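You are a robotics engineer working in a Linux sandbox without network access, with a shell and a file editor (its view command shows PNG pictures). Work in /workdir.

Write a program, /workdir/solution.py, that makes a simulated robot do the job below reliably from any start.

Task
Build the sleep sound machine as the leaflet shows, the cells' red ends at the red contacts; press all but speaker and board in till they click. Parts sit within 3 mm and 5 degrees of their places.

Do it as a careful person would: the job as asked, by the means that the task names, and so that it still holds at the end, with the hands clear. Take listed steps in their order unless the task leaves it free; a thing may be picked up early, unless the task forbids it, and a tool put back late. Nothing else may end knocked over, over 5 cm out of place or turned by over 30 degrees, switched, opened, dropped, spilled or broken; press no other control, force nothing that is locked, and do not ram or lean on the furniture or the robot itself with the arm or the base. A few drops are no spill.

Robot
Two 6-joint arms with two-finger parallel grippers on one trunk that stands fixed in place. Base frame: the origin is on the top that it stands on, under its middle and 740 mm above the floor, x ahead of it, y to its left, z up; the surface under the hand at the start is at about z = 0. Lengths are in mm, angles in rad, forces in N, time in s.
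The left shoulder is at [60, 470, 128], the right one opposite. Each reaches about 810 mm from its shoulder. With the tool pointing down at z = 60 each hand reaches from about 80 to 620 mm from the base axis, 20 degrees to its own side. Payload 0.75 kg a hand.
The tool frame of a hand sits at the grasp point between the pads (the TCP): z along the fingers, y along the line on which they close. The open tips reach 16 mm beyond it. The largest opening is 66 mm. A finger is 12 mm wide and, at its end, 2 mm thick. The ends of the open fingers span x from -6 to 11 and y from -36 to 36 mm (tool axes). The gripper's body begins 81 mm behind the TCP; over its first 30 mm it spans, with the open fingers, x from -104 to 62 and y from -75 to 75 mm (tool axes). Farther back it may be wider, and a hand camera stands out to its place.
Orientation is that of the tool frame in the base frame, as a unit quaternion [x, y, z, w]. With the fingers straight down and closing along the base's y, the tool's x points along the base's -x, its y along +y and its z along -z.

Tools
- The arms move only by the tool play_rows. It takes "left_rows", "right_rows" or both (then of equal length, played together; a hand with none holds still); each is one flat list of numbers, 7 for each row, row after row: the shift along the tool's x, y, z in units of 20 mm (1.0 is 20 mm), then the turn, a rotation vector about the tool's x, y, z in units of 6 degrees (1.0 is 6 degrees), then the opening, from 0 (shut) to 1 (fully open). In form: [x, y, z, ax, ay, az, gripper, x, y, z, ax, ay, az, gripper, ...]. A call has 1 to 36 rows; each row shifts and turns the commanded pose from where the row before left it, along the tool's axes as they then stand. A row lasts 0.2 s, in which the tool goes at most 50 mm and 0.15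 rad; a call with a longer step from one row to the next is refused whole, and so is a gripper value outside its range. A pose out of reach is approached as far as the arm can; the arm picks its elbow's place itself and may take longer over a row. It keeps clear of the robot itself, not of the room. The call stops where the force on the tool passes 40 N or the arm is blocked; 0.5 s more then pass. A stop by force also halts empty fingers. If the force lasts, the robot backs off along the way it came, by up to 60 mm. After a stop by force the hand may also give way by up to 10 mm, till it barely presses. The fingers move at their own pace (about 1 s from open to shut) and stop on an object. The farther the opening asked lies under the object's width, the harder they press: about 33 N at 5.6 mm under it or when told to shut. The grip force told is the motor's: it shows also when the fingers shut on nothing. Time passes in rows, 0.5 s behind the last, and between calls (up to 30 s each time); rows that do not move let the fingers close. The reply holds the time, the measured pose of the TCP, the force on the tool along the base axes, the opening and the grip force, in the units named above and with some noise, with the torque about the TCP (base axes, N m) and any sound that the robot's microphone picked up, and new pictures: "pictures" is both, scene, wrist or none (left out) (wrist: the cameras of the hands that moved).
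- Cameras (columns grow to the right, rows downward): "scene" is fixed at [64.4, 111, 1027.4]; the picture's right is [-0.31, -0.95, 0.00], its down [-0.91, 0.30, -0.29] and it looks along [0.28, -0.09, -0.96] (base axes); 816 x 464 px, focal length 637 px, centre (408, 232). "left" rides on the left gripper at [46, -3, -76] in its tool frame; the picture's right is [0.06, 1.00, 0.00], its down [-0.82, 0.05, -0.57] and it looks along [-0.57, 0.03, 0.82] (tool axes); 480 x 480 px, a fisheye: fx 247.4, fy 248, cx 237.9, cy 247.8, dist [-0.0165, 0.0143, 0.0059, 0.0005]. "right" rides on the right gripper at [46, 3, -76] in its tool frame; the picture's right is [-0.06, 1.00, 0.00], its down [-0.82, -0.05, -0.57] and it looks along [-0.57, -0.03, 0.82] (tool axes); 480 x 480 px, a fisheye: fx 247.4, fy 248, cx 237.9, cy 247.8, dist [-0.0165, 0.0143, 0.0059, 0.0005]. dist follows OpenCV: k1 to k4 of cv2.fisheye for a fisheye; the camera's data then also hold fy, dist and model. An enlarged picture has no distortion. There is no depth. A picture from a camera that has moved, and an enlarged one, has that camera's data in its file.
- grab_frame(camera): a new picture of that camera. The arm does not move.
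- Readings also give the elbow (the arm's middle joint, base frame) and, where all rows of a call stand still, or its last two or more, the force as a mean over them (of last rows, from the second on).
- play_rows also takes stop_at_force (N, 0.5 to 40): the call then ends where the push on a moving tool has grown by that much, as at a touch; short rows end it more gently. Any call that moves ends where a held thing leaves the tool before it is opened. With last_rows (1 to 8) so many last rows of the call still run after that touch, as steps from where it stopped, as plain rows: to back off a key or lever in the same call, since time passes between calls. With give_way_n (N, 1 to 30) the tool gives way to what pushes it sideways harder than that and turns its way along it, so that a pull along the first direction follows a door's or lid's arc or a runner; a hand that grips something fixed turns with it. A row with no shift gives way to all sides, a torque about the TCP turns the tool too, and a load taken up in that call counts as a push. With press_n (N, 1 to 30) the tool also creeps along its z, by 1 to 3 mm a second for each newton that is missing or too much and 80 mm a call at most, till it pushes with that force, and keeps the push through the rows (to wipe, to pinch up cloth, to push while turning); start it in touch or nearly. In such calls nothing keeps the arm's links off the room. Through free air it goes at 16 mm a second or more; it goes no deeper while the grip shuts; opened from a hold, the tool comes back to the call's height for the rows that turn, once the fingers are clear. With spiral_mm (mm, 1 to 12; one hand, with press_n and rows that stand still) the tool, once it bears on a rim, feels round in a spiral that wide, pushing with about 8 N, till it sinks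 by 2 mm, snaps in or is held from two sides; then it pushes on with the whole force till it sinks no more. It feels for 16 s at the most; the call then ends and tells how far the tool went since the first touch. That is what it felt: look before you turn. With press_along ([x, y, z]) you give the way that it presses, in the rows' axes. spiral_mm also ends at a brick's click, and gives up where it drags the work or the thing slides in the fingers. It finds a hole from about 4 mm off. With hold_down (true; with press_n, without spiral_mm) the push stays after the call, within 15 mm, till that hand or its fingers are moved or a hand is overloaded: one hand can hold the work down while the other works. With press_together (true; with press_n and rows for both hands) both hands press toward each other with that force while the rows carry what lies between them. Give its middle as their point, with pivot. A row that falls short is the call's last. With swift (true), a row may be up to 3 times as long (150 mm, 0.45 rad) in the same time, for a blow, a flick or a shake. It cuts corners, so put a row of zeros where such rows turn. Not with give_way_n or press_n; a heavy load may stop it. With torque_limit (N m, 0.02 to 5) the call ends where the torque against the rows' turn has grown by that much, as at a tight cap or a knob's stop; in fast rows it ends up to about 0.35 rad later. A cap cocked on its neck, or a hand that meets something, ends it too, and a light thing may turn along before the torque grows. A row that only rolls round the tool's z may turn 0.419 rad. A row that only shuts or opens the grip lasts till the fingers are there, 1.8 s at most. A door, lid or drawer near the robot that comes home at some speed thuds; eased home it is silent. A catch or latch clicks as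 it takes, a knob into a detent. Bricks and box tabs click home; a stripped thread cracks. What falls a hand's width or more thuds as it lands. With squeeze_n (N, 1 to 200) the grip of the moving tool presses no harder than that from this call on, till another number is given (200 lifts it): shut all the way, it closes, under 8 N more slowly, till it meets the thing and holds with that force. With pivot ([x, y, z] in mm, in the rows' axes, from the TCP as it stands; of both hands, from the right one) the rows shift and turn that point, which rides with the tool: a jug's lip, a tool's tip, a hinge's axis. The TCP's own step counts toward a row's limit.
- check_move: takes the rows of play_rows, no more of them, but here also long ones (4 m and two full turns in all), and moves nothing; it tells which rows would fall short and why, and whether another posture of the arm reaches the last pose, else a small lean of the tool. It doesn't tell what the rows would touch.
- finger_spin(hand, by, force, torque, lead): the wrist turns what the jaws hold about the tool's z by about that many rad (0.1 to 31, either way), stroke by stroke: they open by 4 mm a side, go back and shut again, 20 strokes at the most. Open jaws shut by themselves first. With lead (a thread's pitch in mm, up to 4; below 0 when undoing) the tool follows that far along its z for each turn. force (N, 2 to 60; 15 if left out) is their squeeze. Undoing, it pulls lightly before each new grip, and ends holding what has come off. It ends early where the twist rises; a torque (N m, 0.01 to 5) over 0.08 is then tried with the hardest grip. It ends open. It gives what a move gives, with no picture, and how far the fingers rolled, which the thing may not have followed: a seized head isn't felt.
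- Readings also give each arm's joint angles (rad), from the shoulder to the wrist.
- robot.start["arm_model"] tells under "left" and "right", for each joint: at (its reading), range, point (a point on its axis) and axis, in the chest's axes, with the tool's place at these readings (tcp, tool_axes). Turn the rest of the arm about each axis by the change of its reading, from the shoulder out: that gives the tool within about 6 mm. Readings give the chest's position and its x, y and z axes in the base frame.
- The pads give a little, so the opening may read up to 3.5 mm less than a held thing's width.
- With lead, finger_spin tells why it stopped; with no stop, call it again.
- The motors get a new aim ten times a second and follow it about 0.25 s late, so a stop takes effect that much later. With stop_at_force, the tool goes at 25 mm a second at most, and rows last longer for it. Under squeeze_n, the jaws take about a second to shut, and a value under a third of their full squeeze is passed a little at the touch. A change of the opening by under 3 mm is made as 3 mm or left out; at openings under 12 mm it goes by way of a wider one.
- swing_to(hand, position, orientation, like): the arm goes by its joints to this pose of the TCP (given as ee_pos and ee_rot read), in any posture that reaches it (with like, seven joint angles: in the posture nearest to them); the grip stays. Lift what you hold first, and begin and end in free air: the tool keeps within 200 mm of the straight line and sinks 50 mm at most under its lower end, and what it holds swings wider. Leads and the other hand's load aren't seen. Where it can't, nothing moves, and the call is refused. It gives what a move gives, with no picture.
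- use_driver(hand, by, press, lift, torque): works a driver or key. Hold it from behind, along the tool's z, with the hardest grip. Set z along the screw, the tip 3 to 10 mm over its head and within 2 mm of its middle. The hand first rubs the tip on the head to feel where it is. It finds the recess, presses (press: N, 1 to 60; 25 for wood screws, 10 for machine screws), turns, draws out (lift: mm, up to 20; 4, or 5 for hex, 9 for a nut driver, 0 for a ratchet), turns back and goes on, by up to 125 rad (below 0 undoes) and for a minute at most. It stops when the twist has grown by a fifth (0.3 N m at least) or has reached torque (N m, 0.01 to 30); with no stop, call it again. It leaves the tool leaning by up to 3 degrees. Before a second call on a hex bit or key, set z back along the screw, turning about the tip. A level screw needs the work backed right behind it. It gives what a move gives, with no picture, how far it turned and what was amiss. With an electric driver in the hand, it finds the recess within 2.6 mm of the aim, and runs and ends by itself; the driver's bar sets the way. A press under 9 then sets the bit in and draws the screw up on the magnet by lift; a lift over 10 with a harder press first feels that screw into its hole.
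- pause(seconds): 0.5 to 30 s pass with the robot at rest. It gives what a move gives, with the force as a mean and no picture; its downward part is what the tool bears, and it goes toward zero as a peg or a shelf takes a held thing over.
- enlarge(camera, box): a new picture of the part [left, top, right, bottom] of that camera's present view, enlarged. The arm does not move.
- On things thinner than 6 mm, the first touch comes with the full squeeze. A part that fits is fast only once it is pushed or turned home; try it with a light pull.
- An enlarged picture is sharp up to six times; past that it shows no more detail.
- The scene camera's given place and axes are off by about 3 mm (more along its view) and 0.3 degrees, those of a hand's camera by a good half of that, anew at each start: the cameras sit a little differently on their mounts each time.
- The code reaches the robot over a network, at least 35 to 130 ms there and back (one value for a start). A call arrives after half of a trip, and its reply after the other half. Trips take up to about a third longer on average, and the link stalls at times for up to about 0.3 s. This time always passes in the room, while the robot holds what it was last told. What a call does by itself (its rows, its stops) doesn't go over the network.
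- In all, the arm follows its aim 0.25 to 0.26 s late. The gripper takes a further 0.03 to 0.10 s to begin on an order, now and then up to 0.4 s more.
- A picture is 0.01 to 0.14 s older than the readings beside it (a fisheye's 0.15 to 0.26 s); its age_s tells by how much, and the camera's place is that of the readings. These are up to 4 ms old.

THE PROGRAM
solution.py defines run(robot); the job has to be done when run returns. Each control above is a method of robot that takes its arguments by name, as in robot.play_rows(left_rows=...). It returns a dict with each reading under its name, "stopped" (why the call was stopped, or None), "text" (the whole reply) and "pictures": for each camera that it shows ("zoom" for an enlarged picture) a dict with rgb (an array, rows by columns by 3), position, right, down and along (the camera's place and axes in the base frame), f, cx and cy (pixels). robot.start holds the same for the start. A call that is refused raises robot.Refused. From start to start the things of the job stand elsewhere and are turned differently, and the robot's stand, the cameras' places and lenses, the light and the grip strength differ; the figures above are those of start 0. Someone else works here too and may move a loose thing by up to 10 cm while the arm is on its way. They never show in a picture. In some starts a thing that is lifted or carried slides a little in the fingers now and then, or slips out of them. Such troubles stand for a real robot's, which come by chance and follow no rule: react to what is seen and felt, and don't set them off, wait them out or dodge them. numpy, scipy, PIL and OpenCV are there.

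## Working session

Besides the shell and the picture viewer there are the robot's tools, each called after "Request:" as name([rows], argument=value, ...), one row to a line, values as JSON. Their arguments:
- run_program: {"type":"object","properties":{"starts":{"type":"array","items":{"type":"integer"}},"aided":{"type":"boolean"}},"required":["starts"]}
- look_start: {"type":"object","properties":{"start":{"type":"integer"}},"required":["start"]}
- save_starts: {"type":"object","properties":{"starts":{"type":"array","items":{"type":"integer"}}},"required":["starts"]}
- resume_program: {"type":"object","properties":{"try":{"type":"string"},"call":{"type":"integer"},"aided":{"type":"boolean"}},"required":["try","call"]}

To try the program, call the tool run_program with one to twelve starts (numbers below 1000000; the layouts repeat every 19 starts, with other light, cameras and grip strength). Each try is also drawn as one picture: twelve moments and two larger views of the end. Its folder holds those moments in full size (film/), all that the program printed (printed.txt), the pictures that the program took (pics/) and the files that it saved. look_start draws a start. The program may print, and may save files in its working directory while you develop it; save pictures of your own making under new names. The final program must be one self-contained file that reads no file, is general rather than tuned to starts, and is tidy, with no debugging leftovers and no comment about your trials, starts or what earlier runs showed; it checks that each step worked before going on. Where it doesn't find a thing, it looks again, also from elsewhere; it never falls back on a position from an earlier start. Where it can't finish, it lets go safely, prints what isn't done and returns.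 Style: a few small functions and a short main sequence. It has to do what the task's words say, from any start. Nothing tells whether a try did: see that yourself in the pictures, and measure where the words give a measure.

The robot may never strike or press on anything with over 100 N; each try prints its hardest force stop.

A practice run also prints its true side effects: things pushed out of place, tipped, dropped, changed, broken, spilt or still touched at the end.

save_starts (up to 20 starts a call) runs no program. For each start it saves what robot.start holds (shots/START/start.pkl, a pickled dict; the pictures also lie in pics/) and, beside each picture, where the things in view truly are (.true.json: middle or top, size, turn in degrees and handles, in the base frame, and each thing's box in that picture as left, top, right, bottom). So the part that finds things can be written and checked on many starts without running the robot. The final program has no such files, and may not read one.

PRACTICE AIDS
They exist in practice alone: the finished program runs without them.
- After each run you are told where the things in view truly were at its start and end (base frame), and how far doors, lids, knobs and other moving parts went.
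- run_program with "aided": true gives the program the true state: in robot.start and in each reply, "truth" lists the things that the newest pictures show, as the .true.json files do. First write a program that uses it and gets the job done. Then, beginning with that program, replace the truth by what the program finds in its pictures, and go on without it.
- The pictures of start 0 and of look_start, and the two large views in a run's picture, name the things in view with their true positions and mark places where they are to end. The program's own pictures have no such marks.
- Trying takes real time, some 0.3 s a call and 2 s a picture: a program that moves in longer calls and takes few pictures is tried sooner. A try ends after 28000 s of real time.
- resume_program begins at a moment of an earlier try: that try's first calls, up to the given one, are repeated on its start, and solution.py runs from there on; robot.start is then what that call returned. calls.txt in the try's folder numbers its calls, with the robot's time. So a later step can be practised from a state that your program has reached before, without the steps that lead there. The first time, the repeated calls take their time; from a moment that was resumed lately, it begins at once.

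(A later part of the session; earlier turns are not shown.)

```bash
cd /workdir; ls runs/058_start4003 runs/058_start4003/pics | head -80; cat runs/058_start4003/printed.txt; tail -150 runs/058_start4003/calls.txt | cut -c1-260
```

```text
runs/058_start4003:
calls.txt
film
film.png
pics
printed.txt
solution.py

runs/058_start4003/pics:
000_left.json
000_left.png
000_right.json
000_right.png
000_scene.json
000_scene.png
004_zoom.json
004_zoom.png
007_zoom.json
007_zoom.png
010_zoom.json
010_zoom.png
013_zoom.json
013_zoom.png
016_zoom.json
016_zoom.png
018_zoom.json
018_zoom.png
021_zoom.json
021_zoom.png
024_zoom.json
024_zoom.png
027_zoom.json
027_zoom.png
031_zoom.json
031_zoom.png
034_zoom.json
034_zoom.png
037_zoom.json
037_zoom.png
040_zoom.json
040_zoom.png
043_zoom.json
043_zoom.png
045_zoom.json
045_zoom.png
048_zoom.json
048_zoom.png
051_zoom.json
051_zoom.png
054_zoom.json
054_zoom.png
057_zoom.json
057_zoom.png
060_zoom.json
060_zoom.png
062_zoom.json
062_zoom.png
068_zoom.json
068_zoom.png
071_zoom.json
071_zoom.png
073_zoom.json
073_zoom.png
074_zoom.json
074_zoom.png
079_zoom.json
079_zoom.png
091_zoom.json
091_zoom.png
116_zoom.json
116_zoom.png
118_zoom.json
118_zoom.png
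120_zoom.json
120_zoom.png
126_zoom.json
126_zoom.png
128_zoom.json
128_zoom.png
131_zoom.json
grille: the fingers are 0.0 mm apart on the grille
The sleep sound machine is built.
301 709.6 s play_rows
302 709.8 s enlarge
303 712.4 s play_rows
304 712.6 s enlarge
305 715.7 s play_rows
306 719.1 s play_rows
307 724.0 s play_rows
308 725.0 s play_rows
309 725.1 s enlarge
310 727.6 s play_rows
311 727.8 s enlarge
312 732.1 s play_rows
313 732.3 s enlarge
314 732.6 s enlarge
315 736.2 s play_rows
316 739.8 s play_rows
317 743.4 s play_rows
318 743.6 s enlarge
319 748.5 s play_rows
320 749.4 s play_rows
321 749.5 s enlarge
322 751.5 s play_rows
323 753.3 s play_rows
324 753.5 s enlarge
325 756.4 s play_rows
326 756.5 s enlarge
327 760.3 s play_rows
328 760.4 s enlarge
329 760.9 s enlarge
330 764.4 s play_rows
331 768.1 s play_rows
332 771.8 s play_rows
333 771.9 s enlarge
334 776.8 s play_rows
335 777.7 s play_rows
336 777.8 s enlarge
337 779.7 s play_rows
338 781.6 s play_rows
339 781.8 s enlarge
340 784.5 s play_rows
341 784.7 s enlarge
342 788.4 s play_rows
343 788.5 s enlarge
344 788.9 s enlarge
345 792.5 s play_rows
346 796.1 s play_rows
347 799.8 s play_rows
348 799.9 s enlarge
349 804.9 s play_rows
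350 805.7 s play_rows
351 805.8 s enlarge
352 807.8 s play_rows
353 810.2 s play_rows
354 810.4 s enlarge
355 810.7 s enlarge
356 813.9 s play_rows
357 817.5 s play_rows
358 821.2 s play_rows
359 821.3 s enlarge
360 826.4 s play_rows
361 827.4 s play_rows
362 828.8 s play_rows
363 830.1 s play_rows
364 831.3 s play_rows
365 833.7 s play_rows
366 835.2 s play_rows
367 838.6 s play_rows
368 841.9 s play_rows
369 843.8 s play_rows
370 843.9 s enlarge
371 848.0 s play_rows
372 848.1 s enlarge
373 850.7 s play_rows
374 850.8 s enlarge
375 854.0 s play_rows
376 857.4 s play_rows
377 862.6 s play_rows
378 863.7 s play_rows
379 863.8 s enlarge
380 866.4 s play_rows
381 866.6 s enlarge
382 873.9 s play_rows
383 874.0 s enlarge
384 874.4 s enlarge
385 878.5 s play_rows
386 882.3 s play_rows
387 886.0 s play_rows
388 886.1 s enlarge
389 891.5 s play_rows
390 892.5 s play_rows
391 894.0 s play_rows
392 895.4 s play_rows
393 896.6 s play_rows
394 898.1 s play_rows
395 899.3 s play_rows
396 902.6 s play_rows
397 904.4 s play_rows
398 907.9 s play_rows
399 915.8 s play_rows
400 916.6 s play_rows
401 918.3 s play_rows
402 918.4 s enlarge
403 922.2 s play_rows
404 922.4 s enlarge
405 927.1 s play_rows
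406 928.0 s play_rows
407 928.1 s enlarge
408 932.2 s play_rows
409 932.4 s enlarge
410 934.7 s play_rows
411 934.8 s enlarge
412 938.0 s play_rows
413 938.1 s enlarge
414 941.2 s play_rows
415 941.3 s enlarge
416 944.4 s play_rows
417 947.6 s play_rows
418 952.5 s play_rows
419 953.7 s play_rows
420 953.9 s enlarge
421 956.4 s play_rows
422 956.6 s enlarge
423 963.0 s play_rows
424 963.1 s enlarge
425 963.7 s enlarge
426 968.0 s play_rows
427 971.7 s play_rows
428 975.3 s play_rows
429 975.5 s enlarge
430 980.8 s play_rows
431 982.0 s play_rows
432 983.3 s play_rows
433 984.5 s play_rows
434 985.7 s play_rows
435 987.0 s play_rows
436 988.2 s play_rows
437 989.5 s play_rows
438 993.7 s play_rows
439 995.1 s play_rows
440 998.6 s play_rows
441 1006.5 s play_rows
442 1007.3 s play_rows
443 1009.0 s play_rows
444 1009.1 s enlarge
445 1013.0 s play_rows
446 1013.1 s enlarge
447 1017.8 s play_rows
448 1018.7 s play_rows
449 1018.8 s enlarge
450 1024.4 s play_rows
```

```bash
cd /workdir; cat src/e_job.py
```

```text
# ---------------------------------------------------------------- finding the chassis and the parts

MIDDLE = [(295, 25), (295, 160), (295, -110), (400, 25), (200, 25)]
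STATIONS = {'left': [(290, 270), (410, 330), (170, 300), (300, 120), (320, 440), (430, 150)],
            'right': [(290, -230), (130, -290), (410, -290), (300, -80), (300, -400), (-20, -260), (170, -150)]}
CALIBRATION_VIEWS = [(210, 60, 0, 15), (180, 130, -20, 10), (170, 70, 20, 35), (160, 0, -25, 10),
                     (170, -70, -10, 40), (160, -130, 15, 0), (150, -20, 20, 10), (160, 110, 10, -10)]
LIKELY_ERRORS = np.array([1e-5, .005, .005, .05, .05, .07, 1.5, 1.5, 3, .003, .003, .003])


def on_table(point):
    return point[0] < 480 and np.hypot(*point[:2]) > 100


def beside_machine(arm, point):
    return on_table(point) and clearance(CHASSIS[:1], apply(inv(arm.chassis), [[*point[:2], 0]])).min() > 3


def sightings(arm, parts, tilt=0):
    """Yields where the machine seems to be: around its last place first, then all over the middle of the table."""
    for place in ([] if arm.chassis is None else [arm.chassis[:2, 3]]) + MIDDLE:
        yield from map(levelled, locate(arm.look_around(place), arm.grey, machine(parts), place, 150, on_table, tilt))
    raise Trouble('the chassis is not to be seen')


def view_past_load(arm, chassis, parts):
    """A tool pose over the seat from which much of the machine shows beside the part in the hand."""
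    hold, points, choices = arm.hold, apply(chassis, corners(machine(parts).shape)), []
    choose_seat(arm.side, hold, parts, chassis)
    T = at(z=hold.part.hover + 32) @ chassis @ hold.seat @ inv(hold.in_hand)
    picture = arm.cover_hand(Picture(np.zeros((200, 200, 3)), 85, (100, 100), camera_mount(arm.side)), np.eye(4))
    picture.hide(hold.part.shape, hold.in_hand @ hold.part.axes)
    for x, y in product((35, 0, -35, -70), (0, -40, 40, -80, 80)):
        view = within_reach(arm.side, at(*T[:2, :3] @ [x, y, 0]) @ T)
        shown = picture.shows(picture.pixels(inv(view), points)).mean()
        hidden = 100 * over(.7 - shown) + 1000 * over(.3 - shown)
        choices.append((hidden + .3 * np.hypot(x, y) + awkwardness(arm.side, view, OPEN), view))
    return least(choices)[1]


def measure_machine(arm, parts):
    """Measures the machine from close by, and searches for it if it is not where it was. Gives the picture."""
    whole = machine(parts)
    for tried, pose in enumerate(chain([arm.chassis], sightings(arm, parts))):
        if arm.hold:
            arm.travel(view_past_load(arm, pose, parts))
        else:
            arm.travel(viewpoint(arm.side, pose[:3, 3] + [0, 0, 25], 160, 60, 0, 15), 100)
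            arm.set_opening(OPEN)
        picture = arm.look_at(whole, pose, 10)
        for doubt in (5, 5, .7):
            pose, match = measure(picture, whole, levelled(pose), [doubt, doubt, .4, .003, .003, .012 * doubt])
        if match > (.42 if tried else .55):
            arm.chassis = pose
            return picture


def explain_views(arm, views):
    """Sets the errors and the chassis' place that explain the views best. Tells whether they do so well."""
    floor = np.diag(np.square([.2, .2, .2, .002, .002, .001]))
    weights = [np.linalg.inv(np.linalg.cholesky(4 * np.linalg.inv(precision + 1e-3 * np.eye(6)) + floor))
               for *_, precision in views]

    def misfits(x):
        each = [weight @ to_vector(inv(at(*x[12:14], yaw=x[14])) @ arm.camera(reading, x) @ inv(picture.pose) @ pose)
                for (reading, picture, pose, _), weight in zip(views, weights)]
        return np.concatenate(each + [x[:12] / LIKELY_ERRORS])

    best = least_squares(misfits, np.r_[arm.errors, arm.chassis[:2, 3], yaw_of(arm.chassis)],
                         x_scale=np.r_[LIKELY_ERRORS, 1, 1, .01], loss='soft_l1')
    arm.errors, arm.chassis = best.x[:12], at(*best.x[12:14], yaw=best.x[14])
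    note('cal', best.x, np.sqrt((best.fun.reshape(-1, 6) ** 2).mean(1)))  # dev
    return (best.fun.reshape(-1, 6) ** 2).mean(1).max() < 10


def view_from_all_sides(arm, chassis):
    """Takes views of the bare chassis, and learns the arm's errors a little better from each."""
    views = []
    for view in CALIBRATION_VIEWS:
        with suppress(Trouble):
            arm.travel(viewpoint(arm.side, arm.chassis[:3, 3] + [0, 0, 12], *view), 90)
        picture = arm.look_at(chassis, arm.chassis, 25 if len(views) < 2 else 10)
        found = locate(picture, None, chassis, arm.chassis[:2, 3], 30, tilt=.06) if len(views) < 3 else []
        pose, match, precision = max((fit(picture, CHASSIS, pose, spread([1.5, 1.5, 2, .02, .02, .01]))
                                      for pose in found + [arm.chassis]), key=lambda result: result[1])
        if match > .5:
            views.append((arm.reading(), picture, pose, precision))
            if not explain_views(arm, views):
                return []
    return views


def calibrate(arm, parts):
    """Learns the errors of an arm's joint readings and camera mount, and the table's colour."""
    for _ in range(4):
        arm.errors, views = np.zeros(12), []
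        arm.chassis = next(sightings(arm, parts, tilt=.07))
        for reading, picture, _, _ in view_from_all_sides(arm, machine(parts)):
            picture.pose = arm.camera(reading, arm.errors)
            pose, match, precision = fit(picture, CHASSIS, arm.chassis, spread([1, 1, 1, .01, .01, .01]))
            views += [(reading, picture, pose, precision)] if match > .5 else []
            note('fit', picture, 'cal', CHASSIS, arm.chassis, pose, match)  # dev
        if len(views) >= 7 and explain_views(arm, views):
            arm.grey = np.median([chroma_around(picture, machine(parts), pose) for _, picture, pose, _ in views], 0)
            return
    raise Trouble(f'the views of the {arm.side} camera do not agree')


def lying_around(arm, picture, part, place, count):
    """Where a picture shows such parts on the table. Of too many, the farthest are drawings on the leaflet."""
    poses = locate(picture, arm.grey, part, place, 150, lambda point: beside_machine(arm, point))
    poses = sorted((T for T in poses if beside_machine(arm, T[:3, 3])), key=lambda T: T[0, 3])
    return [(part, pose) for pose in poses[:count]]


def survey(arm, parts, place):
    """Notes the parts that lie around a place. One that a whole search has missed may have fallen over."""
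    picture, wanted = arm.look_around(place), [p for p in parts if p.side == arm.side and not p.placed]
    for name, part in {p.name: p for p in wanted}.items():
        seen = lying_around(arm, picture, part, place, sum(p.name == name for p in wanted))
        if not seen and part.fallen and name == arm.missed:
            seen = lying_around(arm, picture, part.fallen, place, 1)
        arm.loose = [old for old in arm.loose if all(apart(old[1], pose) > 12 for _, pose in seen)] + seen
    note('survey', place, arm.loose)  # dev


def find(arm, part, parts):
    """The part, or its fallen form, and where one was seen: on the machine, else the nearest. Else it searches on."""
    while not (seen := [(kind, pose) for kind, pose in arm.loose if kind.name == part.name]):
        if not arm.to_search:
            arm.missed = part.name
            raise Trouble(f'no {part.name} is to be seen')
        survey(arm, parts, arm.to_search.pop(0))
    kind, pose = min(seen, key=lambda one: (beside_machine(arm, one[1][:3, 3]), one[1][0, 3]))
    arm.loose = [other for other in arm.loose if other[1] is not pose]
    arm.to_search.insert(0, pose[:2, 3])
    return kind if kind is part.fallen else part, pose


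# ---------------------------------------------------------------- picking

SLACK = 11


@dataclass
class Hold:
    part: Part
    pads: np.ndarray           # the point between the pads that touches the part, in the tool frame
    in_hand: np.ndarray        # the part's pose in the tool frame
    width: float
    origin: np.ndarray = None  # the part's pose where it is taken up
    seat: np.ndarray = None    # and on the chassis (a fallen one's on the table), turned as suits the arm
    strain: float = 0          # how awkward the arm is at the seat


def ways_to_hold(part):
    """Yields each grip, with the hand upright or leaning, and how much that counts against it."""
    for pitch in part.leans:
        for point, depth, closing, width in part.grips:
            pads = at(3.3, 0, TIP - depth + 5 * abs(np.sin(pitch * DEG)))
            for roll in (0, -8, 8) if part.shape is CELL else (0,):
                for flip in (0, 180) if part.period else (0,):
                    R = about(2, (closing + flip) * DEG) @ about(1, np.pi + pitch * DEG) @ about(0, roll * DEG)
                    cost = .35 * abs(pitch) + .6 * abs(roll) + 5 * (point[2] - part.grips[0][0][2])
                    yield cost, Hold(part, pads, pads @ inv(frame(R, point)), width)


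def turns(pose, period):
    return [pose @ at(yaw=angle * DEG) for angle in range(0, 360, period or 15)]


def handiest(side, hold, poses, rise, obstacles):
    """How awkward the least awkward of these poses of the part is, and that pose."""
    def cost(pose):
        T, opening = pose @ inv(hold.in_hand), min(hold.width + SLACK, OPEN)
        return (awkwardness(side, T, opening, obstacles) + awkwardness(side, at(z=rise) @ T, opening)
                + .01 * abs(joints(side, T)[5]))

    return least((cost(pose), pose) for pose in poses)


def choose_seat(side, hold, parts, chassis):
    part, built = hold.part, [(machine(parts).shape, chassis)]
    hold.strain, seat = handiest(side, hold, turns(chassis @ part.seat, part.period), part.hover + 25, built)
    hold.seat = inv(chassis) @ seat


def plan_hold(arm, part, pose, parts, chassis):
    """The grip that best suits both the place where the part lies and the one where it is to go."""
    near = [(p.shape, T @ p.axes) for p, T in arm.loose if apart(T, pose) < 160] + [(SNAG, T) for T in arm.snags]
    best = (np.inf, None)
    for cost, hold in ways_to_hold(part):
        if cost < best[0]:
            to_take, hold.origin = handiest(arm.side, hold, turns(pose, part.period), 30, near)
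            if part.upright is None:
                choose_seat(arm.side, hold, parts, chassis)
            else:
                righted = [T @ part.upright for T in turns(at(*pose[:3, 3]), 0)]
                hold.strain, hold.seat = handiest(arm.side, hold, righted, 40, near)
            best = least([best, (cost + to_take + hold.strain, hold)])
    note('plan', part.name, best[0], best[1])  # dev
    return best[1]


def approach(arm, wanted, parts):
    """Brings the hand over such a part, makes sure that it is still there, and gives the grip for it."""
    for _ in range(8):
        part, pose = find(arm, wanted, parts)
        hold, arm.opening = plan_hold(arm, part, pose, parts, arm.chassis), OPEN
        if not beside_machine(arm, pose[:3, 3]):
            return hold
        behind = hold.origin @ inv(hold.in_hand) @ at(z=-75)
        view = within_reach(arm.side, behind)
        arm.travel(view if apart(view, behind) < 45 else viewpoint(arm.side, pose[:3, 3], 170))
        found = locate(arm.look_at(part, pose, 30), arm.grey, part, pose[:2, 3], 25, leeway=.2)
        if found:
            return plan_hold(arm, part, min(found, key=lambda T: apart(T, pose)), parts, arm.chassis)
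    raise Trouble(f'no {wanted.name} is where it seemed to be')


def check_grip(arm, hold):
    if not .8 * hold.width - 1 < arm.width() < hold.width + .7:
        raise Trouble(f'the fingers are {arm.width()} mm apart on the {hold.part.name}')


def grasp(arm, hold):
    """Measures a part from close above and closes the fingers on it."""
    part, tool = hold.part, inv(hold.in_hand)
    arm.opening = min(hold.width + SLACK, OPEN)
    hover = 8 + apply(part.axes, corners(part.shape))[:, 2].max() - apply(tool, [0, 0, TIP])[2]
    arm.travel(hold.origin @ at(z=hover + 14) @ tool, 85)
    sigmas = [1, 1, .2 + 12 * part.tilt, part.tilt / 3, part.tilt / 3, .03 if part.period else 1e-3]
    pose, match = measure(arm.look_at(part, hold.origin, 6), part, hold.origin, sigmas)
    if match < .16:
        raise Trouble(f'the {part.name} is no longer under the hand')
    arm.settle(pose @ at(z=hover) @ tool, pose[:3, 2], (.8, .5))
    arm.descend(pose @ at(z=hover) @ tool, pose[:3, 2], hover)
    note('grasp', arm.pose()[:3, 3] - (pose @ tool)[:3, 3])  # dev
    centred = hold.in_hand[1, 3]
    hold.origin, hold.in_hand = pose, inv(arm.pose()) @ pose
    hold.in_hand[1, 3] = centred
    arm.set_opening(0)
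    note('width', arm.width())  # dev
    if arm.width() >= hold.width + .7:
        arm.snags += [levelled(arm.pose() @ at(3.3, y * (hold.width + SLACK) / 2, TIP)) for y in BOTH]
    check_grip(arm, hold)


def measure_in_hand(arm, hold, way=UP, swing=.08):
    """Measures how the part sits in the fingers, also if it has slid some way or swung. Tells whether it shows."""
    check_grip(arm, hold)
    before, pads = arm.pose() @ hold.in_hand, inv(hold.in_hand) @ hold.pads
    picture = arm.look_at(hold.part, before, 10)
    slid, _ = measure(picture.shrunk(before[:3, 3], 3), hold.part, before, [.5, .3, .4, .01, swing, .02], pads, 4 * way)
    (pose, match), (other, other_match) = [measure(picture, hold.part, T, [.5, .3, .4, .008, .015, .01], pads)
                                           for T in (before, slid)]
    note('slid', match, other_match, to_vector(inv(pads) @ inv(before) @ other @ pads))  # dev
    if other_match > 1.1 * match + .03:
        pose, match = other, other_match
    note('held', to_vector(inv(pads) @ inv(before) @ pose @ pads), match)  # dev
    hold.in_hand = inv(arm.pose()) @ pose
    return match > .23


def lift(arm, hold):
    if not measure_in_hand(arm, hold, np.cross(arm.pose()[:3, 1], UP), .02):
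        raise Trouble('it does not sit in the fingers as it should')
    arm.hold = hold
    arm.move(hold.origin @ at(z=40) @ inv(hold.in_hand), 5)
    measure_in_hand(arm, hold)


def release(arm):
    arm.set_opening(arm.width() + SLACK)
    arm.hold = None
    arm.move(at(z=48) @ arm.pose(), 4)


def set_down(arm, pose):
    """Lowers what the hand holds toward this pose, till it bears on something."""
    T = pose @ inv(arm.hold.in_hand)
    arm.travel(at(z=40) @ T, 115 if apart(arm.aim(), T) > 20 else 0)
    for height in range(30, -10, -4):
        arm.move(at(z=height) @ T, 2)
        if arm.height_over(T) > height + 5:
            break
    arm.bear(T, 2)


def stand_up(arm, hold):
    """Takes up a part that has fallen over and puts it down upright."""
    grasp(arm, hold)
    lift(arm, hold)
    set_down(arm, hold.seat)
    release(arm)


def let_go(arm):
    """Puts back what the hand still holds, or notes where it was lost, and rises."""
    with suppress(Trouble):
        if arm.hold and arm.width() > 3:
            set_down(arm, arm.hold.origin)
        elif arm.hold:
            arm.to_search.insert(0, arm.pose()[:2, 3])
    with suppress(Trouble):
        release(arm)


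# ---------------------------------------------------------------- fitting

NUDGES = [(0, 0), (0, 0), (1.2, 0), (-1.2, 0), (0, 1.2), (0, -1.2), (1.5, 1.5), (-1.5, -1.5), (1.5, -1.5), (-1.5, 1.5)]


def line_up(arm, parts):
    """Measures machine and part anew and hovers over the seat. Gives the tool's pose with the part home."""
    hold = arm.hold
    measure_machine(arm, parts)
    measure_in_hand(arm, hold)
    arm.settle(at(z=hold.part.hover) @ arm.chassis @ hold.seat @ inv(hold.in_hand), UP)
    if not measure_in_hand(arm, hold):
        raise Trouble('it no longer sits in the fingers as it should')
    return arm.chassis @ hold.seat @ inv(hold.in_hand)


def looks_seated(arm, gap):
    """Whether the held part is within this gap of its seat, and has not just been pushed up in the fingers."""
    measure_in_hand(arm, arm.hold)
    off = (arm.pose() @ arm.hold.in_hand - arm.chassis @ arm.hold.seat)[:3, 3]
    note('off', off)  # dev
    return np.hypot(*off[:2]) < 5 and off[2] < gap


def press(arm, T, firm, most):
    """Pushes down at T ever harder: with `firm` newtons at least, and on till the part has clicked."""
    for force in range(8, most + 1, 4):
        if not arm.bear(T, force) or (force >= firm and arm.clicked):
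            break
    arm.bear(T, 1)


def insert(arm, parts):
    """Lowers the held part into its seat and presses it in. If it stands on a rim, it tries again a little aside."""
    part = arm.hold.part
    for nudge in NUDGES:
        T = at(*nudge) @ line_up(arm, parts)
        arm.descend(at(z=part.hover) @ T, UP, part.hover - part.catch + 1.5)
        note('push', 0, arm, T)  # dev
        arm.bear(T, 4)
        if arm.clicked or arm.height_over(T) < part.proud or looks_seated(arm, part.proud):
            if part.catch:
                press(arm, T, 12, 32)
            if arm.clicked or looks_seated(arm, part.catch + 1.5 if part.catch else part.proud):
                return
        arm.move(at(z=part.hover + 15) @ T)
    raise Trouble(f'the {part.name} does not go into its seat')


def press_with_fingertips(arm, part, point, parts):
    spot, built = apply(arm.chassis @ part.seat, point), [(machine(parts).shape, at(z=-4) @ arm.chassis)]
    choices = []
    for pitch, yaw in product(range(-24, 25, 8), range(0, 360, 15)):
        T = frame(about(2, yaw * DEG) @ about(1, np.pi + pitch * DEG), spot) @ at(5 * np.sign(pitch) - 3.3, 0, -TIP)
        choices.append((abs(pitch) + awkwardness(arm.side, T, 0, built) + abs(joints(arm.side, T)[5]), T))
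    T, arm.opening = least(choices)[1], 0
    arm.travel(at(z=45) @ T, 100)
    arm.settle(at(z=12) @ T, UP, (.7,))
    arm.descend(at(z=12) @ T, UP, 12)
    press(arm, T, 20, 48)
    arm.move(at(z=35) @ T)


def inspect(arm, part, parts):
    """Looks at a part that has been let go in its seat. Gives its pose, or None if it does not show there."""
    picture = measure_machine(arm, parts)
    seat = arm.chassis @ part.seat
    pose, match = measure(picture, part, seat, [1.5, 1.5, 2, .03, .03, .03 if part.period else 1e-3])
    note('seated', part.name, to_vector(inv(seat) @ pose), match)  # dev
    return pose if match > .45 else None


def finish(arm, part, parts):
    """Presses a placed part home with the fingertips where that is needed, and checks it."""
    pose = inspect(arm, part, parts)
    if part.shape is CELL or (part.catch and not arm.clicked and pose is not None):
        for point in part.presses:
            press_with_fingertips(arm, part, point, parts)
        pose = inspect(arm, part, parts)
    off = np.full(6, np.inf) if pose is None else to_vector(inv(arm.chassis @ part.seat) @ pose)
    in_place = np.linalg.norm(off[:3]) < 2.5 and np.linalg.norm(off[3:]) < 4 * DEG
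    part.placed = part.home = arm.clicked if part.catch else in_place
    if not part.home:
        arm.loose += [] if pose is None else [(part, pose)]
        raise Trouble('it is not home')


def bring_closer(arms, hold, parts):
    """The other hand slides the machine toward the one that cannot reach a seat."""
    arm, (helper,) = arms[hold.part.side], [a for a in arms.values() if a.side != hold.part.side]
    way = (shoulder(arm.side) - arm.chassis[:3, 3])[:2]
    for distance in range(10, 160, 3):
        shift = at(*way * distance / np.linalg.norm(way))
        if plan_hold(arm, hold.part, hold.origin, parts, shift @ arm.chassis).strain < 25:
            break
    arm.park()
    measure_machine(helper, parts)
    with suppress(Trouble):
        grasp(helper, plan_hold(helper, machine(parts), helper.chassis, parts, helper.chassis))
        goal = shift @ helper.pose()
        for share in (1, .7, .7, .7):
            helper.move(at(*share * (goal - helper.pose())[:2, 3], 2 * (share == 1)) @ helper.aim(), 2)
            note('slide', (goal - helper.pose())[:3, 3])  # dev
        helper.bear(helper.pose(), 4)
    release(helper)
    take_over(arms, arm.side, parts)


def mount(arms, part, parts):
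    """Fits one part. Whatever goes wrong, it lets go, looks again and goes on from what it sees."""
    arm = arms[part.side]
    arm.clicked, arm.to_search = False, []
    for _ in range(8):
        arm.to_search += STATIONS[arm.side] * (not arm.to_search)
        try:
            if not part.placed:
                hold = approach(arm, part, parts)
                if hold.part is part.fallen:
                    stand_up(arm, hold)
                    continue
                if hold.strain > 60:
                    bring_closer(arms, hold, parts)
                    continue
                grasp(arm, hold)
                lift(arm, hold)
                insert(arm, parts)
                part.placed = True
                release(arm)
            return finish(arm, part, parts)
        except Trouble as why:
            print(f'{part.name}: {why}')
            let_go(arm)
            if part.shape is COVER:
                part.tilt = .1  # it may have come to lie on a tray's rim
    raise Trouble(f'the {part.name} could not be fitted')


def take_over(arms, side, parts):
    """One arm makes room, and the other one finds the machine."""
    for arm in arms.values():
        if arm.side != side:
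            arm.park()
    (calibrate if arms[side].grey is None else measure_machine)(arms[side], parts)


def build(arms, parts):
    if arms['left'].grey is None:  # dev
        take_over(arms, 'right', parts)  # dev
        take_over(arms, 'left', parts)  # dev
    take_over(arms, 'right', parts)  # final
    take_over(arms, 'left', parts)  # final
    for part in parts:
        if part.placed:  # dev
            continue  # dev
        note('state', arms, parts)  # dev
        if part.shape is COVER:
            take_over(arms, 'right', parts)
        mount(arms, part, parts)


def run(robot):
    parts, arms = parts_in_order(), {side: Arm(robot, side) for side in SIDES}  # final
    parts, arms = note('resume') or (parts_in_order(), {side: Arm(robot, side) for side in SIDES})  # dev
    try:
        build(arms, parts)
        print('The sleep sound machine is built.')
    except (Trouble, robot.Refused) as why:
        print(f'Stopped: {why}. Not fitted:', ', '.join(part.name for part in parts if not part.home))
    for arm in arms.values():
        with suppress(Trouble, robot.Refused):
            if arm.hold:
                let_go(arm)
            arm.park()
```

```bash
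cd /workdir; cat src/d_arm.py; cat src/b_parts.py
```

```text
# ---------------------------------------------------------------- moving and looking

def line(A, B, step):
    change = to_vector(inv(A) @ B)
    count = int(max(np.linalg.norm(change[:3]) / step, np.linalg.norm(change[3:]) / .1)) + 1
    return [blend(A, B, (k + 1) / count) for k in range(count)]


def within_reach(side, T):
    """The pose, shifted so that the arm is not stretched and its elbow not drawn back behind the shoulder."""
    w = wrist(side, T)
    out, nearest = np.hypot(*w[:2]), np.sqrt(over(LINK**2 - (w[2] - 306)**2))
    return at(*w[:2] * (np.clip(out, nearest, np.sqrt(596**2 - w[2]**2)) / out - 1)) @ T


def sweep(side, A, B):
    """A path that arcs round the trunk and turns the hand as its joints allow."""
    ends = np.array([[np.hypot(*T[:2, 3]), np.arctan2(T[1, 3], T[0, 3]), T[2, 3], *joints(side, T)] for T in (A, B)])
    path = [A]
    for t in np.linspace(0, 1, 201)[1:]:
        out, bearing, z, *q = np.array([1 - t, t]) @ ends
        T = within_reach(side, frame(forward(side, q)[0][:3, :3], about(2, bearing) @ [out, 0, z]))
        change = to_vector(inv(path[-1]) @ T)
        if t == 1 or np.linalg.norm(change[:3]) > 30 or np.linalg.norm(change[3:]) > .11:
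            path.append(T)
    return path[1:]


def viewpoint(side, point, distance, spin=0, sideways=0, lean=0):
    """A tool pose from which the hand's camera looks at a point; angles in degrees."""
    s, way, choices = SIDES[side], point - shoulder(side), []
    for pitch, twist in product(range(-30, 60, 5), range(-60, 61, 20)):
        R = (about(2, np.arctan2(way[1], way[0])) @ about(1, np.pi - pitch * DEG)
             @ about(0, s * sideways * DEG) @ about(2, -s * (spin + twist) * DEG))
        T = frame(R, point - R @ (camera_mount(side)[:3, 3] + distance * np.array([-.15, 0, .99])))
        choices.append((awkwardness(side, T, OPEN) + .2 * abs(pitch - lean) + .4 * abs(twist) + over(85 - T[2, 3]), T))
    return least(choices)[1]


class Arm:
    """An arm and what it has seen. Its poses are true ones: the errors of its readings are taken out."""

    def __init__(self, robot, side):
        self.robot, self.side, self.reply = robot, side, robot.start
        self.lens = robot.start['pictures'][side]
        self.errors = np.zeros(12)  # of the six joint readings, then of the camera's mount
        self.lag = np.zeros(6)      # by which the joints stay behind on the way down
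        self.command, self.opening, self.hold, self.clicked = self.reading(), OPEN, None, False
        self.chassis, self.grey = None, None  # the machine's pose and the table's colour, as this camera sees them
        self.loose, self.to_search = [], []   # parts seen lying about, and places still to look at
        self.missed = None                    # the name of a part that was at none of these places
        self.snags = []                       # where the fingers have caught on something

    def reading(self):
        turn = Rotation.from_quat(self.reply[self.side + '_ee_rot'])
        return frame(turn.as_matrix(), self.reply[self.side + '_ee_pos'])

    def width(self):
        return self.reply[self.side + '_gripper_width']

    def offset(self, T, angles):
        return forward(self.side, joints(self.side, T) + angles)[0]

    def pose(self):
        return self.offset(self.reading(), self.errors[:6])

    def aim(self):
        return self.offset(self.command, self.errors[:6] - self.lag)

    def camera(self, reading, errors):
        return self.offset(reading, errors[:6]) @ camera_mount(self.side) @ to_pose(errors[6:12])

    def play(self, path, **options):
        """Goes through these poses, a row each. Tells whether it came to the end."""
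        for first in range(0, len(path), 36):
            rows = []
            for T in path[first:first + 36]:
                row = (to_vector(inv(self.command) @ self.offset(T, self.lag - self.errors[:6])) / ROW_UNIT).round(2)
                self.command = self.command @ to_pose(row * ROW_UNIT)
                rows += [*row.tolist(), self.opening / OPEN]
            self.reply = self.robot.play_rows(**{self.side + '_rows': rows}, **options)
            for sound in re.findall(r'\b(snap|click|pop)', self.reply['text']):
                self.clicked = sound != 'pop'
            if self.reply['stopped'] or 'out of reach' in self.reply['text']:
                self.command = self.reading()
                return False
        return True

    def follow(self, path):
        if elbow_out(joints(self.side, path[-1])) > 128:
            raise Trouble(f'the {self.side} elbow would swing out too far')
        if not self.play(path + path[-1:]):
            raise Trouble(f"the {self.side} arm was stopped: {self.reply['stopped'] or 'out of reach'}")

    def move(self, T, step=6):
        self.follow(line(self.aim(), T, step))

    def set_opening(self, opening):
        self.opening = min(opening, OPEN)
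        self.play([self.aim()])

    def travel(self, T, height=115):
        A = self.aim()
        A_up, T_up = [within_reach(self.side, at(z=over(height - X[2, 3])) @ X) for X in (A, T)]
        self.follow(line(A, A_up, 12) + sweep(self.side, A_up, T_up) + line(T_up, T, 12))

    def park(self):
        T = frame(about(1, np.pi), (340, 430 * SIDES[self.side], 200))
        if apart(self.aim(), T) > 20:
            self.travel(T)

    def descend(self, T, up, farther=0):
        """Comes down to T and farther, at a steady pace and with a run-up that takes up the joints' friction."""
        heights = np.linspace(18, -farther, round(10 + farther / 2))
        path = [self.offset(at(*up * height) @ T, [0, -.0025 * over(height), 0, 0, 0, 0]) for height in heights]
        return self.play(line(self.aim(), path[0], 10) + path)

    def settle(self, T, up, shares=(1, .5, .35)):
        """Comes down to T several times, and learns how far the joints lag."""
        for share in shares:
            if not self.descend(T, up):
                raise Trouble('the hand met something')
            note('settle', self.pose()[:3, 3] - T[:3, 3])  # dev
            self.lag += share * (joints(self.side, T) - joints(self.side, self.pose()))

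    def height_over(self, T):
        return self.pose()[2, 3] - T[2, 3]

    def bear(self, T, force):
        """With the tool held up near T, aims so far beyond that the soft joints press straight down with this force."""
        rest = at(z=self.height_over(T)) @ T
        gives = forward(self.side, joints(self.side, rest))[1] @ [0, 0, -force] / STIFFNESS
        done = self.play(line(self.aim(), self.offset(rest, gives), 3))  # dev
        note('push', force, self, T)  # dev
        return done  # dev
        return self.play(line(self.aim(), self.offset(rest, gives), 3))  # final

    def cover_hand(self, picture, tool):
        """Marks what the fingers hide in a picture that is taken with the tool at this pose."""
        finger = np.array([[9.5, -.3, 16.5], [-3, -.3, 16.5], [9.5, 3, 16.5], [-14, -.3, -50],
                           [22, -.3, -40], [22, 30, -40], [-14, 30, -40]]) + [0, self.width() / 2, 0]
        for y in BOTH:
            picture.fill(picture.hidden, tool, finger * [1, y, 1], 1)
        return picture

    def look(self, points, target=None):
        """An enlarged picture of these points. The hand's load counts as in the way, unless it is the target."""
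        camera = self.camera(self.reading(), self.errors)
        P = apply(inv(camera), points)
        P = P[:, :2] / np.maximum(P[:, 2:], 1)
        low, high = np.clip(P.min(0), -1.3, 1.1), np.clip(P.max(0), -1.1, 1.3)
        (u, v), half = (low + high) / 2, max(.16, (high - low).max() / 2)
        ends = fisheye_pixels(self.lens, np.array([[[u + x * half, v + y * half, 1] for x in BOTH] for y in BOTH]))
        box = np.clip([ends[:, 0, 0].max(), ends[0, :, 1].max(), ends[:, 1, 0].min(), ends[1, :, 1].min()], 0, 480)
        shot = self.robot.enlarge(camera=self.side, box=box.astype(int).tolist())['pictures']['zoom']
        rgb = cv2.GaussianBlur(shot['rgb'].astype(np.float32), (0, 0), .6)
        picture = Picture(rgb, shot['f'], (shot['cx'], shot['cy']), camera).shrunk(np.mean(points, 0), 6)
        if self.hold and self.hold.part is not target:
            picture.hide(self.hold.part.shape, self.pose() @ self.hold.in_hand @ self.hold.part.axes)
        note('look', self, picture)  # dev
        return self.cover_hand(picture, self.pose())

    def look_at(self, part, pose, margin):
        return self.look(apply(pose @ part.axes, corners(part.shape, margin)), part)

    def look_around(self, place, half=150):
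        self.opening = 0 if self.hold else OPEN
        self.travel(viewpoint(self.side, np.r_[place[:2], 0], 2.1 * half), 130)
        return self.look([[place[0] + x * half, place[1] + y * half, 0] for x in BOTH for y in BOTH])


# ---------------------------------------------------------------- the parts

PLAIN, DARK, RED, GREEN, PURPLE, CREAM, BLUE, TEAL, ORANGE = range(9)
# How a surface of each colour differs from a plain one in log red, green and blue, where that is sure.
CONTRAST = np.array([[0, 0, 0], [-1, -1, -1], [1.2, -.6, -.6], [-.9, .9, 0], [.2, -.9, .7],
                     [0, 0, 0], [0, 0, 0], [-.9, .45, .45], [1.1, 0, -1.1]])
# Each colour's direction in (log red / green, log blue / green) from the table's grey, and its least strength.
HUES = {RED: (1, 0, .3), GREEN: (-.87, -.5, .07), PURPLE: (.5, .87, .25), CREAM: (.65, -.76, .035),
        BLUE: (-.74, .67, .24), TEAL: (-1, -.06, .2), ORANGE: (.73, -.68, .25)}
AROUND = np.array([[np.cos(a), np.sin(a)] for a in (np.arange(180) + .5) * 2 * DEG])


def block(x, y, half_x, half_y, bottom, top, colour, corner=0, bevel=0, rounded=False):
    """An upright solid. A shape is an array of these; one without height is a mark or a hole."""
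    return [x, y, half_x, half_y, corner, bottom, top, colour, bevel, rounded]


def disc(x, y, radius, bottom, top, colour, bevel=0):
    return block(x, y, radius, radius, bottom, top, colour, radius, bevel)


def outline(solid):
    return solid[:2] + np.sign(AROUND) * (solid[2:4] - solid[4]) + solid[4] * AROUND


def corners(shape, margin=0):
    return np.array([[*p, z] for s in shape for p in (outline(s) + margin * AROUND)[7::15] for z in s[5:7]])


def clearance(shape, points):
    middle = np.c_[shape[:, :2], shape[:, 5:7].mean(1)]
    d = np.abs(points[:, None] - middle) - np.c_[shape[:, 2:4] - shape[:, 4:5], shape[:, 6] - middle[:, 2]]
    return np.maximum(np.linalg.norm(over(d[..., :2]), axis=2) - shape[:, 4], d[..., 2])


def moved(shape, T):
    return shape + np.r_[T[:2, 3], 0, 0, 0, T[2, 3], T[2, 3], 0, 0, 0]


CHASSIS = np.array([
    block(0, 0, 80, 29, 0, 5.56, DARK, 9), block(0, 0, 76.6, 25.6, 5.56, 9.65, DARK, 5.8, 1.2, True),
    disc(-50, 0, 16, 9.65, 21, DARK), disc(-50, 0, 13.9, 21, 21, DARK),
    *[disc(x, 17 * s, 4, 9.65, 26, DARK) for x in (-12, 68) for s in BOTH],
    *[disc(x, -17, 2, 26, 31.5, DARK) for x in (-12, 68)],
    *[block(x, y * s, 2.8, 1.34, 9.65, 16.7, DARK) for x in (9, 47) for y in (4, 22) for s in BOTH],
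    *[block(x, 13 * s, 1.5, 5, 9.65, 22.3, colour) for x, colour in ((.55, DARK), (55.9, RED)) for s in BOTH],
    *[block(38.9, 13 * s, *half, 9.65, 9.65, RED) for half in ((3.95, .96), (.96, 3.95)) for s in BOTH]])
CELL = np.array([disc(0, 0, 6.9, -25, 12.15, PURPLE), disc(0, 0, 6.9, 12.15, 23.95, RED)])
SPEAKER = np.array([disc(0, 0, 22.5, 20.7, 29.7, PLAIN), disc(0, 0, 20.35, 29.7, 29.7, DARK)])
SHAFTS = np.array([disc(-35, 0, 2, 7, 22.6, PLAIN), *[disc(x, -10, 3, 7, 26.4, PLAIN) for x in (-8, 28)]])
BOARD = np.array([
    block(0, 0, 46, 23, 0, 0, GREEN), *[disc(40 * s, -17, 2.4, 0, 0, PLAIN) for s in BOTH], *SHAFTS,
    block(-35, 0, 3.9, 3.9, 0, 7, DARK), *[block(x, -10, 5.9, 5.9, 0, 7, PLAIN) for x in (-8, 28)],
    block(10, 15, 13.4, 4.95, 0, 8, DARK, 3.7), block(-20, 12, 6, 4, 0, 1.5, DARK), disc(32, 8, 3, 0, 8.3, DARK)])
COVER = np.array([
    block(0, 0, 79.9, 28.9, 0, 37.4, CREAM, 9, 1.84, True), block(38, 15, 14, 5.5, 37.4, 37.4, DARK),
    disc(-50, 0, 22.55, 37.4, 40.8, CREAM), disc(-50, 0, 19.15, 40.8, 40.8, PLAIN),
    disc(-7, 0, 3.5, 37.4, 37.4, DARK), *[disc(x, -10, 4.6, 37.4, 37.4, DARK) for x in (20, 56)]])
GRILLE = np.array([disc(0, 0, 23.5, 5.7, 15, BLUE, 2.3)])
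CARTRIDGE = np.array([block(0, 0, 13, 4.5, 8.4, 37, TEAL, 1.8, 1)])
BUTTON = np.array([disc(0, 0, 7, 0, 13, ORANGE, 1)])
KNOB = np.array([disc(0, 0, 10.87, 0, 15.85, DARK, .92)])
SNAG = np.array([disc(0, 0, 9, 0, 12, PLAIN)])  # what a finger may have caught on: a piece of a tray's rim


@dataclass(eq=False)
class Part:
    name: str
    shape: np.ndarray
    colours: list            # what it is found by
    least_match: float       # below this a sighting is not trusted
    grips: list              # each: point, how far the tips pass it, direction of closing, width
    side: str = None         # the hand that fits it
    seat: np.ndarray = field(default_factory=frame)  # its place on the chassis
    hover: float = 0         # the height over the seat at which it is lined up,
    proud: float = 0         # above which it stands on a rim,
    catch: float = 0         # and at which its catch holds it up till it is pressed; 0 if it has none
    presses: list = ()       # where fingertips can press it home
    period: int = 360        # degrees after which it looks the same; 0 if it is round
    rests_at: float = 0      # its origin over the surface that it lies on
    tilt: float = .004       # how far from level it may lie
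    axes: np.ndarray = field(default_factory=frame)  # of its shape
    leans: tuple = (0, -8, 8, -16, 16, -24, 24, -32, 32)  # degrees by which the hand may lean to take it
    fallen: 'Part' = None       # what it is like when it has fallen over;
    upright: np.ndarray = None  # that has the pose, from where it lies, in which it stands again
    placed: bool = False     # it has been let go in its seat,
    home: bool = False       # and checked there


def on_its_side(speaker):
    """The speaker as it lies when it has fallen over."""
    tipped = frame(about(1, 61 * DEG)) @ at(z=-29.7)
    return replace(speaker, shape=np.vstack([SPEAKER, disc(0, 0, 13, 1.5, 12, PLAIN)]), least_match=1.83,
                   grips=[((-4, 0, -2), 10, 0, 45)], period=360, rests_at=24, tilt=.12, axes=tipped,
                   leans=speaker.leans[3:], upright=at(z=-24) @ inv(tipped))


def parts_in_order():
    """The leaflet's steps."""
    cells = [Part('cell', CELL, [PURPLE, RED], 1.1, [((0, 0, 0), 3.5, 0, 14)], 'left', at(28, y, 16.7), 17, 8, 3,
                  [(-14, 0, 7), (14, 0, 7)], rests_at=7, axes=frame(about(1, np.pi / 2))) for y in (13, -13)]
    speaker = Part('speaker', SPEAKER, [DARK], 1.6, [((0, 0, 26), 15, 0, 45)], 'left', at(-50, 0, 9.65), 16, 4,
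                   period=0)
    speaker.fallen = on_its_side(speaker)
    board = Part('board', BOARD, [GREEN], 1, [((-8, -10, 4.5), 2.5, closing, 11.8) for closing in (0, 90)],
                 'left', at(28, 0, 27.6), 12, 3, rests_at=10, tilt=.13)
    cover = Part('cover', COVER, [CREAM], 1.35, [((0, 0, 26), 10, 0, 58)], 'right', at(0, 0, 5.56), 36, 8, 2.5,
                 [(-17, 0, 37.4), (38, -3, 37.4)])
    grille = Part('grille', GRILLE, [BLUE], .95, [((0, 0, 10), 4.5, 0, 47)], 'right', at(-50, 0, 40.7), 11, 4.5, 2,
                  [(0, 0, 15)], period=0)
    cartridge = Part('cartridge', CARTRIDGE, [TEAL], 1, [((0, 0, 27), 8, 0, 9), ((0, 0, 27), 8, 90, 26)],
                     'right', at(38, 15, 28.8), 19, 10, 4, [(0, 0, 37)], period=180, rests_at=.5)
    button = Part('button', BUTTON, [ORANGE], 1.1, [((0, 0, 9), 4.5, 0, 14)], 'right', at(-7, 0, 43.2), 12, 5, 2,
                  [(0, 0, 13)], period=0)
    knobs = [Part('knob', KNOB, [DARK], 1.35, [((0, 0, z), 4, 0, 21.7) for z in (10, 13)], 'right', at(x, -10, 44),
                  15, 7, 1.5, [(0, 0, 16)], period=0) for x in (20, 56)]
    return [*cells, speaker, board, cover, grille, cartridge, button, *knobs]


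def machine(parts):
    """The chassis with what has been placed on it so far, as one part."""
    placed = [p for p in parts if p.placed and p.shape is not CELL]
    shape, colours = CHASSIS, [DARK] + [GREEN for p in placed if p.shape is BOARD]
    if any(p.shape is COVER for p in placed):
        _, board, *placed = placed
        shafts = moved(SHAFTS, board.seat)
        shafts[:, 5] = placed[0].seat[2, 3] + COVER[0, 6]
        shape, colours = np.vstack([CHASSIS[:1], shafts]), [CREAM] + [BLUE for p in placed if p.shape is GRILLE]
    shape = np.vstack([shape] + [moved(p.shape, p.seat) for p in placed])
    return Part('chassis', shape, colours, .9 if placed else 1.2, [((0, 0, 6), 3.5, 0, 58)])
```

View /workdir/runs/058_start4003/film.png

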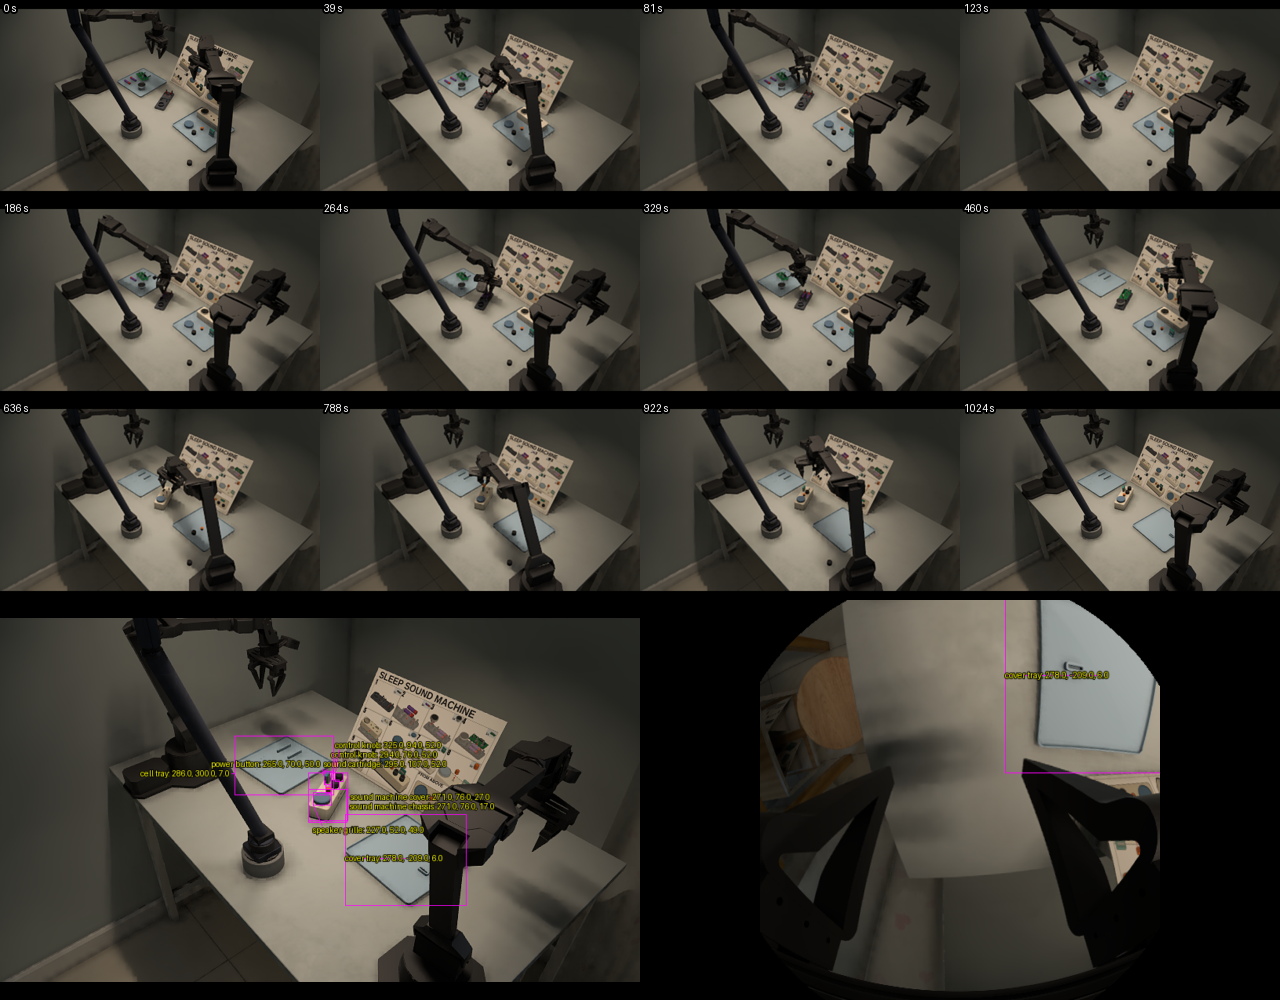

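```bash
cd /workdir; sed -n 215,305p runs/058_start4003/calls.txt | tr '\n' ';'; echo; cat pp.py; cat mk.py
```

```text
215 513.4 s play_rows;216 514.4 s play_rows;217 515.7 s play_rows;218 516.9 s play_rows;219 518.1 s play_rows;220 519.4 s play_rows;221 520.6 s play_rows;222 523.9 s play_rows;223 525.7 s play_rows;224 529.2 s play_rows;225 536.5 s play_rows;226 537.3 s play_rows;227 537.4 s enlarge;228 541.1 s play_rows;229 541.2 s enlarge;230 543.6 s play_rows;231 543.8 s enlarge;232 547.1 s play_rows;233 550.6 s play_rows;234 555.8 s play_rows;235 557.5 s play_rows;236 558.5 s play_rows;237 561.7 s play_rows;238 564.6 s play_rows;239 564.7 s enlarge;240 568.7 s play_rows;241 568.9 s enlarge;242 571.2 s play_rows;243 571.4 s enlarge;244 574.7 s play_rows;245 578.2 s play_rows;246 583.4 s play_rows;247 585.2 s play_rows;248 585.3 s enlarge;249 588.0 s play_rows;250 588.2 s enlarge;251 595.8 s play_rows;252 595.9 s enlarge;253 596.3 s enlarge;254 600.2 s play_rows;255 603.9 s play_rows;256 607.5 s play_rows;257 607.7 s enlarge;258 612.6 s play_rows;259 613.6 s play_rows;260 614.7 s play_rows;261 615.8 s play_rows;262 616.8 s play_rows;263 617.8 s play_rows;264 618.9 s play_rows;265 619.9 s play_rows;266 622.9 s play_rows;267 624.4 s play_rows;268 627.8 s play_rows;269 635.7 s play_rows;270 636.5 s play_rows;271 637.6 s play_rows;272 637.7 s enlarge;273 642.6 s play_rows;274 642.8 s enlarge;275 645.6 s play_rows;276 645.7 s enlarge;277 648.9 s play_rows;278 652.3 s play_rows;279 658.2 s play_rows;280 659.2 s play_rows;281 659.3 s enlarge;282 662.1 s play_rows;283 662.2 s enlarge;284 667.9 s play_rows;285 668.0 s enlarge;286 668.4 s enlarge;287 672.8 s play_rows;288 676.4 s play_rows;289 680.0 s play_rows;290 680.2 s enlarge;291 685.5 s play_rows;292 686.8 s play_rows;293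 688.0 s play_rows;294 689.3 s play_rows;295 691.3 s play_rows;296 693.2 s play_rows;297 696.6 s play_rows;298 703.7 s play_rows;299 705.6 s play_rows;300 705.7 s enlarge;301 709.6 s play_rows;302 709.8 s enlarge;303 712.4 s play_rows;304 712.6 s enlarge;305 715.7 s play_rows;
"""pp.py run ids… : the program's pictures side by side"""
import sys,glob,cv2,numpy as np
d=glob.glob('/workdir/runs/%s*'%sys.argv[1])[0];ims=[]
for i in sys.argv[2:]:
    im=cv2.resize(cv2.imread(glob.glob(d+'/pics/%03d_*.png'%int(i))[0]),(380,380));cv2.putText(im,i,(5,20),0,.7,(0,255,255),2);ims.append(im)
while len(ims)%4 and len(ims)>4: ims.append(0*ims[0])
cv2.imwrite('/workdir/pics/v.png',np.vstack([np.hstack(ims[k:k+4]) for k in range(0,len(ims),4)]))
"""python3 mk.py dev [resume.pkl] [patchfile] | final"""
import sys,glob
lines=''.join(open(f).read() for f in sorted(glob.glob('/workdir/src/*.py'))).splitlines(True)
src=''.join(l for l in lines if not l.rstrip().endswith('# final'));open('/workdir/sol.py','w').write(src);compile(src,'sol.py','exec')
if sys.argv[1]=='final':
    out=''.join(l.replace('  # final','') for l in lines if not l.rstrip().endswith('# dev'));compile(out,'solution.py','exec');open('/workdir/solution.py','w').write(out)
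elif sys.argv[1]=='dev':
    res=sys.argv[2] if len(sys.argv)>2 and sys.argv[2]!='-' else None;patch=open(sys.argv[3]).read() if len(sys.argv)>3 else 'patch=None'
    open('/workdir/solution.py','w').write("import sys;sys.path.insert(0,'/workdir')\nimport devrun\n%s\nSRC=%r\ndef run(robot): devrun.main(robot,SRC,%r,patch)\n"%(patch,src,res and '/workdir/'+res))
```

```bash
cd /workdir; python3 pp.py 058_start4003 285 290 300 313 318 328 359 370 388 402 444 449
```

```text
Traceback (most recent call last):
  File "/workdir/pp.py", line 5, in <module>
    im=cv2.resize(cv2.imread(glob.glob(d+'/pics/%03d_*.png'%int(i))[0]),(380,380));cv2.putText(im,i,(5,20),0,.7,(0,255,255),2);ims.append(im)
                             ~~~~~~~~~~~~~~~~~~~~~~~~~~~~~~~~~~~~~~^^^
IndexError: list index out of range
```

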